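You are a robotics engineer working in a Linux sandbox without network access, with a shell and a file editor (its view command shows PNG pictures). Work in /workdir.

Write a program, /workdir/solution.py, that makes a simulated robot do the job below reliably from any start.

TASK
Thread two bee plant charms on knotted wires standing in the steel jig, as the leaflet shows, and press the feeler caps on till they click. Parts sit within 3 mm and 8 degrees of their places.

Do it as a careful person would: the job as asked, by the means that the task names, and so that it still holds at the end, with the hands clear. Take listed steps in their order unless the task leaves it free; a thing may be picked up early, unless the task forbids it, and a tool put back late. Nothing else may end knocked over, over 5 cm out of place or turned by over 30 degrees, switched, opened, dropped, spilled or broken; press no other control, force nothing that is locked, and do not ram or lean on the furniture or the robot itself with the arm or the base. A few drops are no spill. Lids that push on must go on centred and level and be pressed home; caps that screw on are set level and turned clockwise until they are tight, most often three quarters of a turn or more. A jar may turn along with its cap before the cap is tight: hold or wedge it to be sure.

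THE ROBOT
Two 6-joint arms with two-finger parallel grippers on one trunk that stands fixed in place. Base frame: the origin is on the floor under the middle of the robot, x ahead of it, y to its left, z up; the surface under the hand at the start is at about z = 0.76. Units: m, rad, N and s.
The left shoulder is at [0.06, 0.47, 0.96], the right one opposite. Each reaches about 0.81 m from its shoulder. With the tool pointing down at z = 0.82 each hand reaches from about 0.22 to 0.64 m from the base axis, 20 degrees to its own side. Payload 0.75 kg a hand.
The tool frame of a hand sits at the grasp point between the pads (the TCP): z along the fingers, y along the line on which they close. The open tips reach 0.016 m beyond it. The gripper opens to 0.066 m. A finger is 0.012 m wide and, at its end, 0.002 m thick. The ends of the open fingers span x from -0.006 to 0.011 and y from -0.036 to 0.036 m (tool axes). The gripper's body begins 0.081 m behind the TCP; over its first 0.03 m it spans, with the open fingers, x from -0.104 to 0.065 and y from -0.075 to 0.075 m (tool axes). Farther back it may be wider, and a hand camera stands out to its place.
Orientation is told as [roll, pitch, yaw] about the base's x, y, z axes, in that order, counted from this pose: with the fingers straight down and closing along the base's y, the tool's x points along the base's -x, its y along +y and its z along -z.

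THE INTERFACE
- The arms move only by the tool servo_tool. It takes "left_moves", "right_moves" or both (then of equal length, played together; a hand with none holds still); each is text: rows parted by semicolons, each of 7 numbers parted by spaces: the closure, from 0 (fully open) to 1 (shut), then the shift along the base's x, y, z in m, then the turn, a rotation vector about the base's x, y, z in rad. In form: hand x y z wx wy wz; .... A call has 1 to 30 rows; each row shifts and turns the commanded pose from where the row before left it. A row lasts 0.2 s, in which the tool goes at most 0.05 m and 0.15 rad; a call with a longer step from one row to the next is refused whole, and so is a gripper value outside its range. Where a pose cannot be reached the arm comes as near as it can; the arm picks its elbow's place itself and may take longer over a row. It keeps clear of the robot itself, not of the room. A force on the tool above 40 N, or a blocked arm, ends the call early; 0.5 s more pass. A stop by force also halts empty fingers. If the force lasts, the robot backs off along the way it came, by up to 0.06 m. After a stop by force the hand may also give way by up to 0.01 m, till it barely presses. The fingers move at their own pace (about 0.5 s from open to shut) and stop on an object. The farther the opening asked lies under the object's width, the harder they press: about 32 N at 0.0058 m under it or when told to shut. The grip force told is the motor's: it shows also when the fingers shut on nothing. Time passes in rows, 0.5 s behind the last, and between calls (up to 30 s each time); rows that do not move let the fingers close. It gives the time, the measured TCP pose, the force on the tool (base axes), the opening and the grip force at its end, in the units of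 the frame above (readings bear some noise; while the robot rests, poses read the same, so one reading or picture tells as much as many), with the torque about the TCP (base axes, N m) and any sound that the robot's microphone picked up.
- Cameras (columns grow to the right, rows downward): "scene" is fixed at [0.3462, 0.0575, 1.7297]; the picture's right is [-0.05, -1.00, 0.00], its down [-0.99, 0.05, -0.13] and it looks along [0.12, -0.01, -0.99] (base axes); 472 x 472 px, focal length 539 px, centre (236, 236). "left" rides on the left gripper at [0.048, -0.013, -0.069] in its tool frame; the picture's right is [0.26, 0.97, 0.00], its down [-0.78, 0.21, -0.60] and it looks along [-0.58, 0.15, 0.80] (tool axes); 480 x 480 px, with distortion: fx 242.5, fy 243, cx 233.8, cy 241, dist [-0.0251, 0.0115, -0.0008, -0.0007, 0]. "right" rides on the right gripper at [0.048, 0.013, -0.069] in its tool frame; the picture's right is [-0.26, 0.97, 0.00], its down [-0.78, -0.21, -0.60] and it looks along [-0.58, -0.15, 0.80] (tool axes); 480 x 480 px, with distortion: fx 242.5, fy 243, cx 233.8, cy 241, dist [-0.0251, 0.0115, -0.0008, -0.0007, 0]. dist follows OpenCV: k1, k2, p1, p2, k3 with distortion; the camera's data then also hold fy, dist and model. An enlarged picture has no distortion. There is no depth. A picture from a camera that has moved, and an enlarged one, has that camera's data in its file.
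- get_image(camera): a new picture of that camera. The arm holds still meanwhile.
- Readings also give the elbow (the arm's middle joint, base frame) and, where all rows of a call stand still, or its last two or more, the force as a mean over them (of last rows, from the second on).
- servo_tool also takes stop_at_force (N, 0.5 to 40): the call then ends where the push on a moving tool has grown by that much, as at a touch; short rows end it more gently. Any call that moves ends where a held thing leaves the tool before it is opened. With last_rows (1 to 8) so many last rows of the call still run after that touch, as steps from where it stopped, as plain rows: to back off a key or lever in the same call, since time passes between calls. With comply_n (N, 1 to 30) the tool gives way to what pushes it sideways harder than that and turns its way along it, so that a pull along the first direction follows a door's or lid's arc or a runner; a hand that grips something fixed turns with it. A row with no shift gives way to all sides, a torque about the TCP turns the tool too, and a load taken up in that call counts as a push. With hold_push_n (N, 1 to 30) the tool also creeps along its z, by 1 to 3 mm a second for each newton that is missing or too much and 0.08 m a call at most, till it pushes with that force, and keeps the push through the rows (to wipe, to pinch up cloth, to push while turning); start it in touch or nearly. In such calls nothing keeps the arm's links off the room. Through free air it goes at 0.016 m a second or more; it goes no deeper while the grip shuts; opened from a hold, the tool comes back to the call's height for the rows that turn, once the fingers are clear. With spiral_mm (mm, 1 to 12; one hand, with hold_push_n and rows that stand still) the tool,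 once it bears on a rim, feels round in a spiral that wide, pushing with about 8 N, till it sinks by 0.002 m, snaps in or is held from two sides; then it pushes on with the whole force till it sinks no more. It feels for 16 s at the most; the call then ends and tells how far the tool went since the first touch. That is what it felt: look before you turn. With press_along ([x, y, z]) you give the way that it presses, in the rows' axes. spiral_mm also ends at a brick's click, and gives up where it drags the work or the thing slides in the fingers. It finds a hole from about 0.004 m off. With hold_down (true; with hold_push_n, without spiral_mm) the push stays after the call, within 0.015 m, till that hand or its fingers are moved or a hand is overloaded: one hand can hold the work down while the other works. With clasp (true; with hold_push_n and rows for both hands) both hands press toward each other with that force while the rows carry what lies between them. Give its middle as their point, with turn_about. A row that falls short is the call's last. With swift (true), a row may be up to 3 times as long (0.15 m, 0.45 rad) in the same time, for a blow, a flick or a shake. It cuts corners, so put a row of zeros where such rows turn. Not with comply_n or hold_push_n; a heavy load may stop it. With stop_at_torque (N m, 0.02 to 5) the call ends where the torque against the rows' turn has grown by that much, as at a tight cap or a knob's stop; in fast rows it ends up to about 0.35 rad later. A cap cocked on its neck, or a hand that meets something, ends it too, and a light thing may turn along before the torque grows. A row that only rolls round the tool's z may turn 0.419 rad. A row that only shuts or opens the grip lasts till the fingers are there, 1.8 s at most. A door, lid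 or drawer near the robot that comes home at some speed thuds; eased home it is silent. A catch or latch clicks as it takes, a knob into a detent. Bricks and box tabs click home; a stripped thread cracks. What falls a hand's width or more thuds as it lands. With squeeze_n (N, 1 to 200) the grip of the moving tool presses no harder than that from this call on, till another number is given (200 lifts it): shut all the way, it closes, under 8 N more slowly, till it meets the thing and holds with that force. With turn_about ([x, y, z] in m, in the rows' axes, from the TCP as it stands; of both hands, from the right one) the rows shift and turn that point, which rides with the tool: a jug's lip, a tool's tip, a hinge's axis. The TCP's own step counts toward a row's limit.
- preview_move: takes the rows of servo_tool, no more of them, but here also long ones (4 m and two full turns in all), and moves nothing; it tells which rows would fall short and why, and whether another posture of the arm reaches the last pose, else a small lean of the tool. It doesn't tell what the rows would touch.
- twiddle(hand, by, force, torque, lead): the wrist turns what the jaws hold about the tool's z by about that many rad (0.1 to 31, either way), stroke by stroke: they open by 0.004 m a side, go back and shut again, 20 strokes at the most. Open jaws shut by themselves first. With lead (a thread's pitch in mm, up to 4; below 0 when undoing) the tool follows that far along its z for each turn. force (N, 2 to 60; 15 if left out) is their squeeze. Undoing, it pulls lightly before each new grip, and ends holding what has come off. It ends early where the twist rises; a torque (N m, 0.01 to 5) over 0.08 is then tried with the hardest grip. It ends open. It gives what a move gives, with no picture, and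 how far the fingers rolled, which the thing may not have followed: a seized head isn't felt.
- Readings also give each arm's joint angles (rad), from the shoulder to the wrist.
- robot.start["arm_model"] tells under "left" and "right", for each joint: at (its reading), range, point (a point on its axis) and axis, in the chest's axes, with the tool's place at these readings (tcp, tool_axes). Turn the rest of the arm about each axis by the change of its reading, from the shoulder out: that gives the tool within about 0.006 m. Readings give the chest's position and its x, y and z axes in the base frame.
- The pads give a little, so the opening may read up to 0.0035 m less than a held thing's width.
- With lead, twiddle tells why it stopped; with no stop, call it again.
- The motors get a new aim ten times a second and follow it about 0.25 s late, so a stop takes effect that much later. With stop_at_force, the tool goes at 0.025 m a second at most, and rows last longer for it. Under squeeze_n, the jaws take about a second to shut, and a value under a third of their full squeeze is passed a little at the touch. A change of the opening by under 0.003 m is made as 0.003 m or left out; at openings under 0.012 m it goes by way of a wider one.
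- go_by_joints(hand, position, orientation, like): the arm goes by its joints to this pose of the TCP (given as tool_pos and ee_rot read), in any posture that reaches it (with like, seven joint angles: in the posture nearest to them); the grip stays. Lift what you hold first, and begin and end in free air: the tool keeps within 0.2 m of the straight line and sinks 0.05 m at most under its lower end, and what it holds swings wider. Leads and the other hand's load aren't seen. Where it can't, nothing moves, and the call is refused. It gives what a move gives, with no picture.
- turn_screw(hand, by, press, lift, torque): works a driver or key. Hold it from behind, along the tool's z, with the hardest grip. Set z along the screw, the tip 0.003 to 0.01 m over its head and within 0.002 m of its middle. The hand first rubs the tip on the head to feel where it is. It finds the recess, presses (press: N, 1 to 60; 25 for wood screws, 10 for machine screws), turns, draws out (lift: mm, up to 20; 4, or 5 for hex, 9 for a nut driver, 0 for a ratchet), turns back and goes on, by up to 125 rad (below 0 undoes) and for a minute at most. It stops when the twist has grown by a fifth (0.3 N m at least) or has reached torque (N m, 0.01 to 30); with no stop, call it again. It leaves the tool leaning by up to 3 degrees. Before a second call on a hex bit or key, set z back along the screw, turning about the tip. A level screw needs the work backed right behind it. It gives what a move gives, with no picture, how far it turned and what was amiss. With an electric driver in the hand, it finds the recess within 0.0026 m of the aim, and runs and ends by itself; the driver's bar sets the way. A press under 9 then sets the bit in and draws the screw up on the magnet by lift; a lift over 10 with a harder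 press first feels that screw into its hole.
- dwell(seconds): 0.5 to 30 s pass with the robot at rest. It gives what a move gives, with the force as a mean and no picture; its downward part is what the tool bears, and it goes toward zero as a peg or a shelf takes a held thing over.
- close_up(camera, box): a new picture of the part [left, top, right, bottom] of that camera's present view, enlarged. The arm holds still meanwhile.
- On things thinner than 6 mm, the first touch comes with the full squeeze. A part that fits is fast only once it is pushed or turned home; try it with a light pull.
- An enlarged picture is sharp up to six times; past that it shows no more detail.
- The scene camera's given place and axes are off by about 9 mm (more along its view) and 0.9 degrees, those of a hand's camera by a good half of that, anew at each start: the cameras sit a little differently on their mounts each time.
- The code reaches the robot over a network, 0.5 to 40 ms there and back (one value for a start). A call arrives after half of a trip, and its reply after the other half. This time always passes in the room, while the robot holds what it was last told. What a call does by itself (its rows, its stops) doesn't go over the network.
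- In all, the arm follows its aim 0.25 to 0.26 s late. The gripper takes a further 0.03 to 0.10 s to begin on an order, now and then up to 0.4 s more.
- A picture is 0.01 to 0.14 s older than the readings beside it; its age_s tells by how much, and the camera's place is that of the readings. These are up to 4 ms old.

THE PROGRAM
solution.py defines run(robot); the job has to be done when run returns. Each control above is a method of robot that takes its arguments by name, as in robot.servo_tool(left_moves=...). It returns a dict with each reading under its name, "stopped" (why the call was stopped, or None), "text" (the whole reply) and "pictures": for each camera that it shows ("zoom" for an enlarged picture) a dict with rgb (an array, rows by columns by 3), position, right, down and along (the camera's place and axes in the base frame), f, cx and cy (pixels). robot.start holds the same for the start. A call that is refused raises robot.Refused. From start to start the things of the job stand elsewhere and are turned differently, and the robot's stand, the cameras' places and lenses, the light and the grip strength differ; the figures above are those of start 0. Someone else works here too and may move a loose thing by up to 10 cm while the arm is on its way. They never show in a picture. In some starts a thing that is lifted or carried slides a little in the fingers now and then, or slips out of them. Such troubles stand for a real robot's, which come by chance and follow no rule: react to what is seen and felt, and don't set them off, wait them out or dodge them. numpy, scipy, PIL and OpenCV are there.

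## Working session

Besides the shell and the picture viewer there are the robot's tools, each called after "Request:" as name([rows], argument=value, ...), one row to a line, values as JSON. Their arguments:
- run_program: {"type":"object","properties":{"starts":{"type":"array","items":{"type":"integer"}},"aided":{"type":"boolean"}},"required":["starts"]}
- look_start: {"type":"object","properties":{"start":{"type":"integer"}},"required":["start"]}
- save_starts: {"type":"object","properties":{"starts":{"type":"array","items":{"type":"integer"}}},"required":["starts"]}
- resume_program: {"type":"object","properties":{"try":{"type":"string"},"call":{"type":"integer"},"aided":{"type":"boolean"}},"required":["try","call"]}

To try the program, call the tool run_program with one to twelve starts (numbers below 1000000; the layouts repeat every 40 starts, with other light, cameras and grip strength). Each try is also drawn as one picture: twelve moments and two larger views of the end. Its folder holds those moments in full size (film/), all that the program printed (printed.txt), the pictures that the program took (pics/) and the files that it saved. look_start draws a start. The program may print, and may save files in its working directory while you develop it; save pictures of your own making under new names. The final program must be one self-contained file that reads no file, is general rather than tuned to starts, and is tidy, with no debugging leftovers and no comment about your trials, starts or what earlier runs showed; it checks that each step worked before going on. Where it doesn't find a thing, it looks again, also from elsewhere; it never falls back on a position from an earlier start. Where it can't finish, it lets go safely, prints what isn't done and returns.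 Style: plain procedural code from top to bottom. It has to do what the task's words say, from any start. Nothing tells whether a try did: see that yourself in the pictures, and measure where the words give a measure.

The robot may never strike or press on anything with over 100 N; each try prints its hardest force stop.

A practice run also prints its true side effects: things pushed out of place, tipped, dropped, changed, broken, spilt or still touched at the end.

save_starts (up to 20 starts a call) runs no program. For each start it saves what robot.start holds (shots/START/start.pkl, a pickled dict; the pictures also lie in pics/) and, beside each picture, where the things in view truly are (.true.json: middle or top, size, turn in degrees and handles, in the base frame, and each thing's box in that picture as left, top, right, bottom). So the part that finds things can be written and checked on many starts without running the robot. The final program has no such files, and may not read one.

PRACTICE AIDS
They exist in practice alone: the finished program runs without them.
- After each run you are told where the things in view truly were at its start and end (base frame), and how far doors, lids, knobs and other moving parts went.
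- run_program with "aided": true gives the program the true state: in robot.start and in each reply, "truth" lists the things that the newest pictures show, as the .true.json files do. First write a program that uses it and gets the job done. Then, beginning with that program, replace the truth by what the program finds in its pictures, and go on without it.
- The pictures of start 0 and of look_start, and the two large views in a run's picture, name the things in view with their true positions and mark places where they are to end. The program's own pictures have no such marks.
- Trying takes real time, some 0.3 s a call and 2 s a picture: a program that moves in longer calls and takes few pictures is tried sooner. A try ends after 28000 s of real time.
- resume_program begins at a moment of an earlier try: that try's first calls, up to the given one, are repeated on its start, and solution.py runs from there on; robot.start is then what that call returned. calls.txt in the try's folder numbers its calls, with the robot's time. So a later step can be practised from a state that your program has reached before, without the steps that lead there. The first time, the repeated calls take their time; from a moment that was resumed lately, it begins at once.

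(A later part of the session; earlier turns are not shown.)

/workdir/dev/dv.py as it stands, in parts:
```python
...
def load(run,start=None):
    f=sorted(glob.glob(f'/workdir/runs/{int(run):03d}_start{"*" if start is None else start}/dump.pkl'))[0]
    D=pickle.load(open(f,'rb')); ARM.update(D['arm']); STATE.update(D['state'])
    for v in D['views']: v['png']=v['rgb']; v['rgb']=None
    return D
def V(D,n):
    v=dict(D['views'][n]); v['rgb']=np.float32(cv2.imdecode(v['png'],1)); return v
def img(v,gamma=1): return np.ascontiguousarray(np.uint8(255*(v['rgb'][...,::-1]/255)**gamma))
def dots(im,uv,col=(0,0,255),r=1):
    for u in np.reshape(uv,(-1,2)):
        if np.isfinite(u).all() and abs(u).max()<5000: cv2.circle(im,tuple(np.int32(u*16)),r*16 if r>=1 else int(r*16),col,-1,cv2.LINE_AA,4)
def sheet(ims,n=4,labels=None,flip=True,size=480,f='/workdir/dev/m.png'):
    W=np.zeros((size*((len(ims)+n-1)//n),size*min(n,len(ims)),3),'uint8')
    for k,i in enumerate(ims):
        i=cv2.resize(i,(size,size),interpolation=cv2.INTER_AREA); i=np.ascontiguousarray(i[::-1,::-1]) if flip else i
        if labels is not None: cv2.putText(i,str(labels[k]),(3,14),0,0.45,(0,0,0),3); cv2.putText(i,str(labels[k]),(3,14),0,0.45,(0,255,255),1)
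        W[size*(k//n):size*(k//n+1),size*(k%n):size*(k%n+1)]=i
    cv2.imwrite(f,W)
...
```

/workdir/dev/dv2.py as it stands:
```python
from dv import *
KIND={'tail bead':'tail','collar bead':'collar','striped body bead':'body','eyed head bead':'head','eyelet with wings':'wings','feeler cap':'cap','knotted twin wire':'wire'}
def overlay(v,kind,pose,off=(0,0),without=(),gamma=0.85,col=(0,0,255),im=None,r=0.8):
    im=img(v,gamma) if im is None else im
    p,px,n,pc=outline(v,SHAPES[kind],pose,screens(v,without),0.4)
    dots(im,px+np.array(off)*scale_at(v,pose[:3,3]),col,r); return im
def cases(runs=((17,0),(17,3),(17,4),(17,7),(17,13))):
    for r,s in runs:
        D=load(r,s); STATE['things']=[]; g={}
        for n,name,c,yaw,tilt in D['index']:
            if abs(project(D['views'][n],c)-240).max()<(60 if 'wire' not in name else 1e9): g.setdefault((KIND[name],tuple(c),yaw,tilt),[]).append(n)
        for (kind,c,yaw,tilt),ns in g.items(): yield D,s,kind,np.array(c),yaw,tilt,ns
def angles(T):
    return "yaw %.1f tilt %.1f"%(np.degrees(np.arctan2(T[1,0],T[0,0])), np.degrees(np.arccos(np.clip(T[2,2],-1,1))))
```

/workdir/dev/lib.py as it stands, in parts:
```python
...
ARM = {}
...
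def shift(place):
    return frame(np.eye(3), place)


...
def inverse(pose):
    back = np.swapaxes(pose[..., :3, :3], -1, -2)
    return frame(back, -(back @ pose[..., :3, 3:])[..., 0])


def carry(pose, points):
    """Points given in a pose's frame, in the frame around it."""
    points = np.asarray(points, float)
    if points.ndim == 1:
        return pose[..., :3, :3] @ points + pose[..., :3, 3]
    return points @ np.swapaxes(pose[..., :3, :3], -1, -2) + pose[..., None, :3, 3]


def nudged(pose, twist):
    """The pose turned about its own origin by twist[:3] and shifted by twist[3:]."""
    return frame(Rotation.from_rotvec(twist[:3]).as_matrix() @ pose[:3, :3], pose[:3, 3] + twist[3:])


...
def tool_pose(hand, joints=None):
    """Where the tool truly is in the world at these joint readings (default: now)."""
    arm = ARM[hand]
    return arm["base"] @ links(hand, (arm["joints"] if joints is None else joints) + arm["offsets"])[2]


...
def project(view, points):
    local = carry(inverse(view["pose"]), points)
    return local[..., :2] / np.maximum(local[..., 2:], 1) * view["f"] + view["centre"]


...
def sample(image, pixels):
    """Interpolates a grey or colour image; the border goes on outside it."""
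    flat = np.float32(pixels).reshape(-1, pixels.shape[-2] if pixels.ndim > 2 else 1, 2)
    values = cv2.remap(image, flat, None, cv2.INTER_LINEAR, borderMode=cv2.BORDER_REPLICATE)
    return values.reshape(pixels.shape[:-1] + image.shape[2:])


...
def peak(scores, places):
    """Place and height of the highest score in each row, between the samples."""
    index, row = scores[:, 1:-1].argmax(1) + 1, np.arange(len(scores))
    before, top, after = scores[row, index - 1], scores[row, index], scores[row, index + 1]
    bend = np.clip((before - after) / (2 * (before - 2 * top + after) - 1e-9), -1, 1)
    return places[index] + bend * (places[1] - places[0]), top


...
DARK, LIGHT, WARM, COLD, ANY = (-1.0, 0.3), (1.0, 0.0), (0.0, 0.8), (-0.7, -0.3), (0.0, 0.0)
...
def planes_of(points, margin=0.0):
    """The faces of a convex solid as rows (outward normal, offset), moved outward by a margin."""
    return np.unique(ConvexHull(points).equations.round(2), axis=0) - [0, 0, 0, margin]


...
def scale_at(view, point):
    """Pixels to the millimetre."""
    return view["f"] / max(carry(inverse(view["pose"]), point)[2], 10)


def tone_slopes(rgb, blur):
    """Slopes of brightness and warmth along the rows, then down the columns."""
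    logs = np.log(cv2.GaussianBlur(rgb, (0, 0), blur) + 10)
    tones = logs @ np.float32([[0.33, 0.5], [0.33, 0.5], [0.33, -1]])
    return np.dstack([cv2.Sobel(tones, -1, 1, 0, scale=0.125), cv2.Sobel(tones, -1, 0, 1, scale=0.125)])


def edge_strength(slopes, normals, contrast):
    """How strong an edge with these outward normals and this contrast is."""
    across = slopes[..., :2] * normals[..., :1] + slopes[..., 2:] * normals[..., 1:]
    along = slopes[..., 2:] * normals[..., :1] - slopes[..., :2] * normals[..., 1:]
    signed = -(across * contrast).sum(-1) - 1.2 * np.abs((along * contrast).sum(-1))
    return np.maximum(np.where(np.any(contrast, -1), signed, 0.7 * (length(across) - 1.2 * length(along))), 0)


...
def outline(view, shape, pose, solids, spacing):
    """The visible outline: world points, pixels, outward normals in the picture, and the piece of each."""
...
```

View /workdir/dev/m.png

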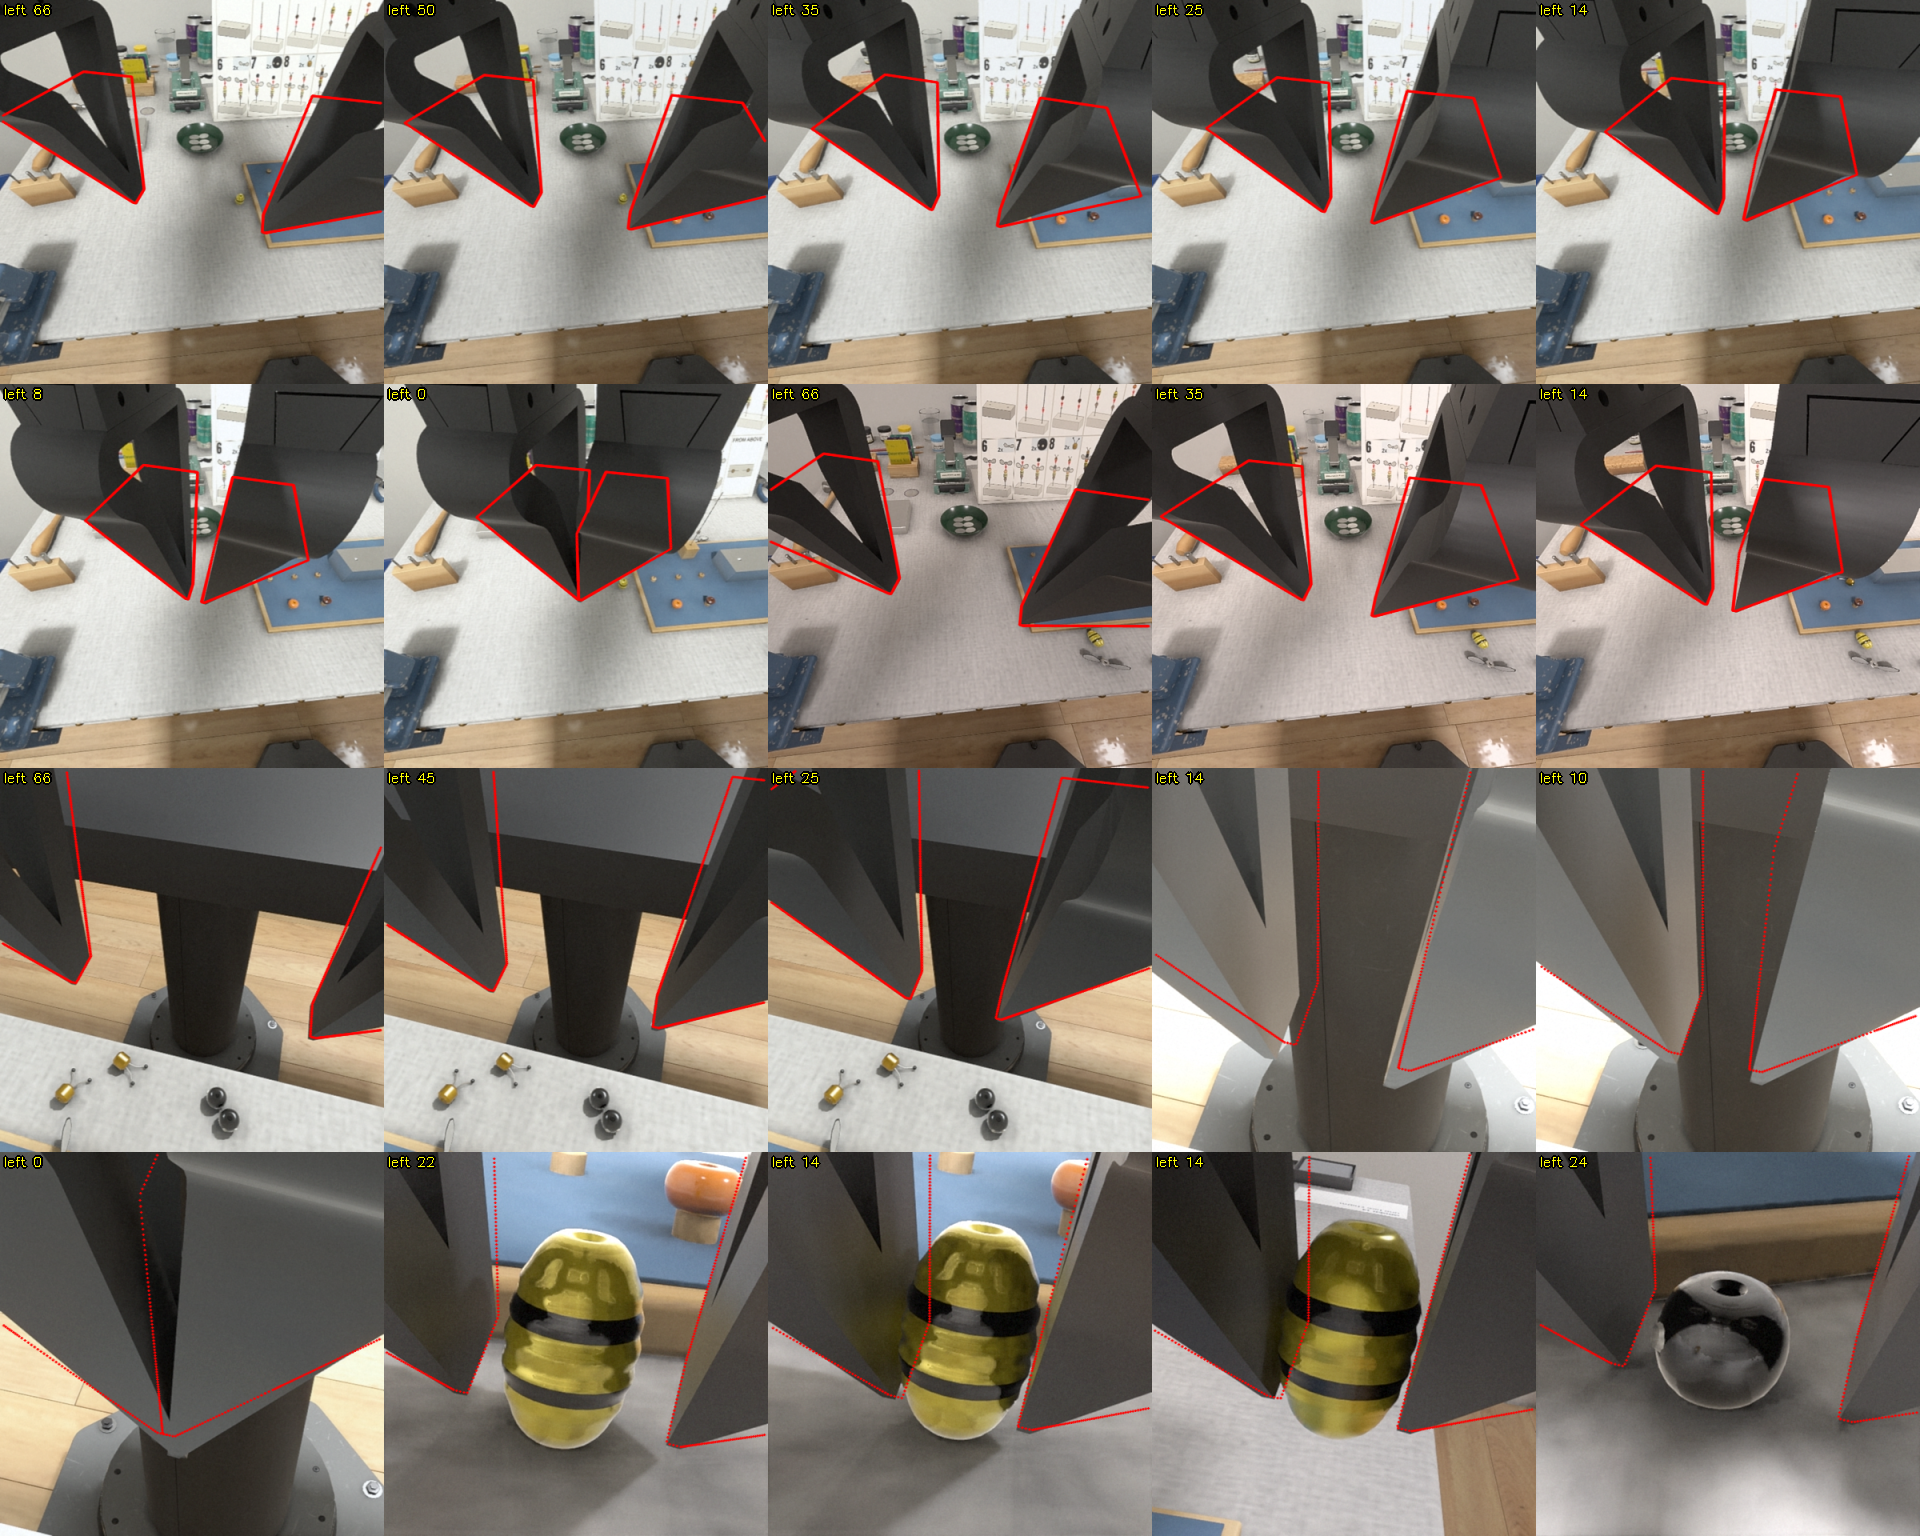

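```bash
cd /workdir/dev; cat > c10.py <<'E'
import lib
from dv2 import *
from scipy.optimize import least_squares
groups=[]
for r,s,ns in ((13,0,range(16,21)),(13,3,range(16,21)),(14,None,range(32,35)),(16,2,(17,25))):
    D=load(r,s); g=[]
    for n in ns:
        v=V(D,n); v['pose']=ARM['left']['mount']; v['op']=v['arms']['left'][1]; v['slopes']=tone_slopes(v['rgb'],1.0); g.append(v)
    groups.append(g)
D=load(16,2)
for n in (19,20,21,27,28,29):
    v=V(D,n); v['pose']=inverse(tool_pose('left',v['arms']['left'][0]))@v['pose']; v['op']=v['arms']['left'][1]; v['slopes']=tone_slopes(v['rgb'],1.0); groups.append([v])
def pts(p,op):
    return [np.array([(x,s*y,16-d) for d in (0,34) for x in (-1.5-p[0]*d,p[1]+p[2]*d) for y in (op/2+p[3]+p[4]*d,op/2+p[3]+p[4]*d+p[5]+p[6]*d)]) for s in (1,-1)]
def pose(t): return nudged(shift([4,0,14]),t*[1e-2,1e-2,1e-2,1,1,1])@shift([-4,0,-14])
X=np.r_[0.41,8.5,0.24,-0.4,0.077,1.5,0.45,np.zeros(6*len(groups))]
X0=X.copy(); sig=np.r_[0.1,2,0.1,1,0.05,1,0.1,np.tile([0.6,0.6,0.6,2,2,2],len(groups))]
for reach in (2.5,2,1.5,1,1,0.6,0.4):
    obs=[]
    for k,g in enumerate(groups):
        T=pose(X[7+6*k:13+6*k])
        for v in g:
            P=pts(X[:7],v['op']); sh=dict(pieces=[(q,DARK,1) for q in P],solids=[planes_of(q,-0.1) for q in P])
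            w,px,n,pc=outline(v,sh,T,[],0.5); loc=carry(inverse(T),w); ok=loc[:,2]>16-28; loc,px,n,pc=loc[ok],px[ok],n[ok],pc[ok]
            pl=np.linspace(-reach,reach,41); sc=scale_at(v,np.array([4,0,10.]))
            st=edge_strength(sample(v['slopes'],px[:,None]+sc*pl[:,None]*n[:,None]),n[:,None],np.array(DARK)); gap,b=peak(st,pl)
            ok=b>0.05; d=16-loc[:,2]; p=X[:7]
            fx=(loc[:,0]+1.5+p[0]*d)/(p[1]+p[2]*d+1.5+p[0]*d); fy=(abs(loc[:,1])-v['op']/2-p[3]-p[4]*d)/(p[5]+p[6]*d)
            obs.append((k,v,d[ok],fx[ok],fy[ok],1-2*pc[ok],(px+sc*gap[:,None]*n)[ok],n[ok],sc))
    def res(X):
        p=X[:7]; out=[(X-X0)/sig*0.3]
        for k,v,d,fx,fy,s,seen,n,sc in obs:
            loc=np.c_[-1.5-p[0]*d+fx*(p[1]+p[2]*d+1.5+p[0]*d),s*(v['op']/2+p[3]+p[4]*d+fy*(p[5]+p[6]*d)),16-d]
            out.append(((project(v,carry(pose(X[7+6*k:13+6*k]),loc))-seen)*n).sum(1)/sc)
        return np.concatenate(out)
    r=least_squares(res,X,loss='cauchy',f_scale=reach/3,max_nfev=8); X=r.x
    print(reach,X[:7].round(3).tolist(),np.median(abs(r.fun)).round(3))
print(X[7:].reshape(-1,6))
ims=[]
for k,g in enumerate(groups):
    for v in g[::4]:
        P=pts(X[:7],v['op']); sh=dict(pieces=[(q,DARK,1) for q in P],solids=[planes_of(q,-0.1) for q in P]); im=img(v); dots(im,outline(v,sh,pose(X[7+6*k:13+6*k]),[],0.7)[1]); ims.append(im)
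sheet(ims,6,size=320)
E
python c10.py
```

```text
2.5 [0.349, 8.704, 0.208, -0.159, 0.123, 1.582, 0.339] 0.288
2 [0.38, 8.269, 0.208, 0.02, 0.116, 1.623, 0.326] 0.079
1.5 [0.358, 8.313, 0.203, 0.13, 0.105, 1.409, 0.342] 0.071
1 [0.355, 8.254, 0.201, 0.091, 0.102, 1.443, 0.346] 0.069
1 [0.356, 8.245, 0.201, 0.091, 0.102, 1.414, 0.347] 0.068
0.6 [0.356, 8.21, 0.198, 0.061, 0.1, 1.435, 0.35] 0.068
0.4 [0.364, 8.204, 0.2, -0.014, 0.108, 1.449, 0.34] 0.061
[[ -0.68  -0.27   0.32   0.81  -0.47  -0.66]
 [ -0.34  -0.2   -0.75   0.53  -0.64   0.45]
 [ -0.36   0.02   0.26   0.55  -0.5    0.7 ]
 [ -3.99   0.03  -2.11   0.47  -0.55   1.53]
 [ -4.93  -0.02   1.5    1.86  -7.14  -1.27]
 [  0.04   0.08  -1.48  -1.15  -3.03   2.36]
 [  0.03   0.03  -1.59   1.51  -0.39   0.9 ]
 [-16.22  -5.58   0.95   1.13   0.23  -0.37]
 [  2.76  -2.61  -0.19  -0.84  -2.34   1.73]
 [  0.16   0.01  -1.63   2.9   -0.53   0.32]]
```

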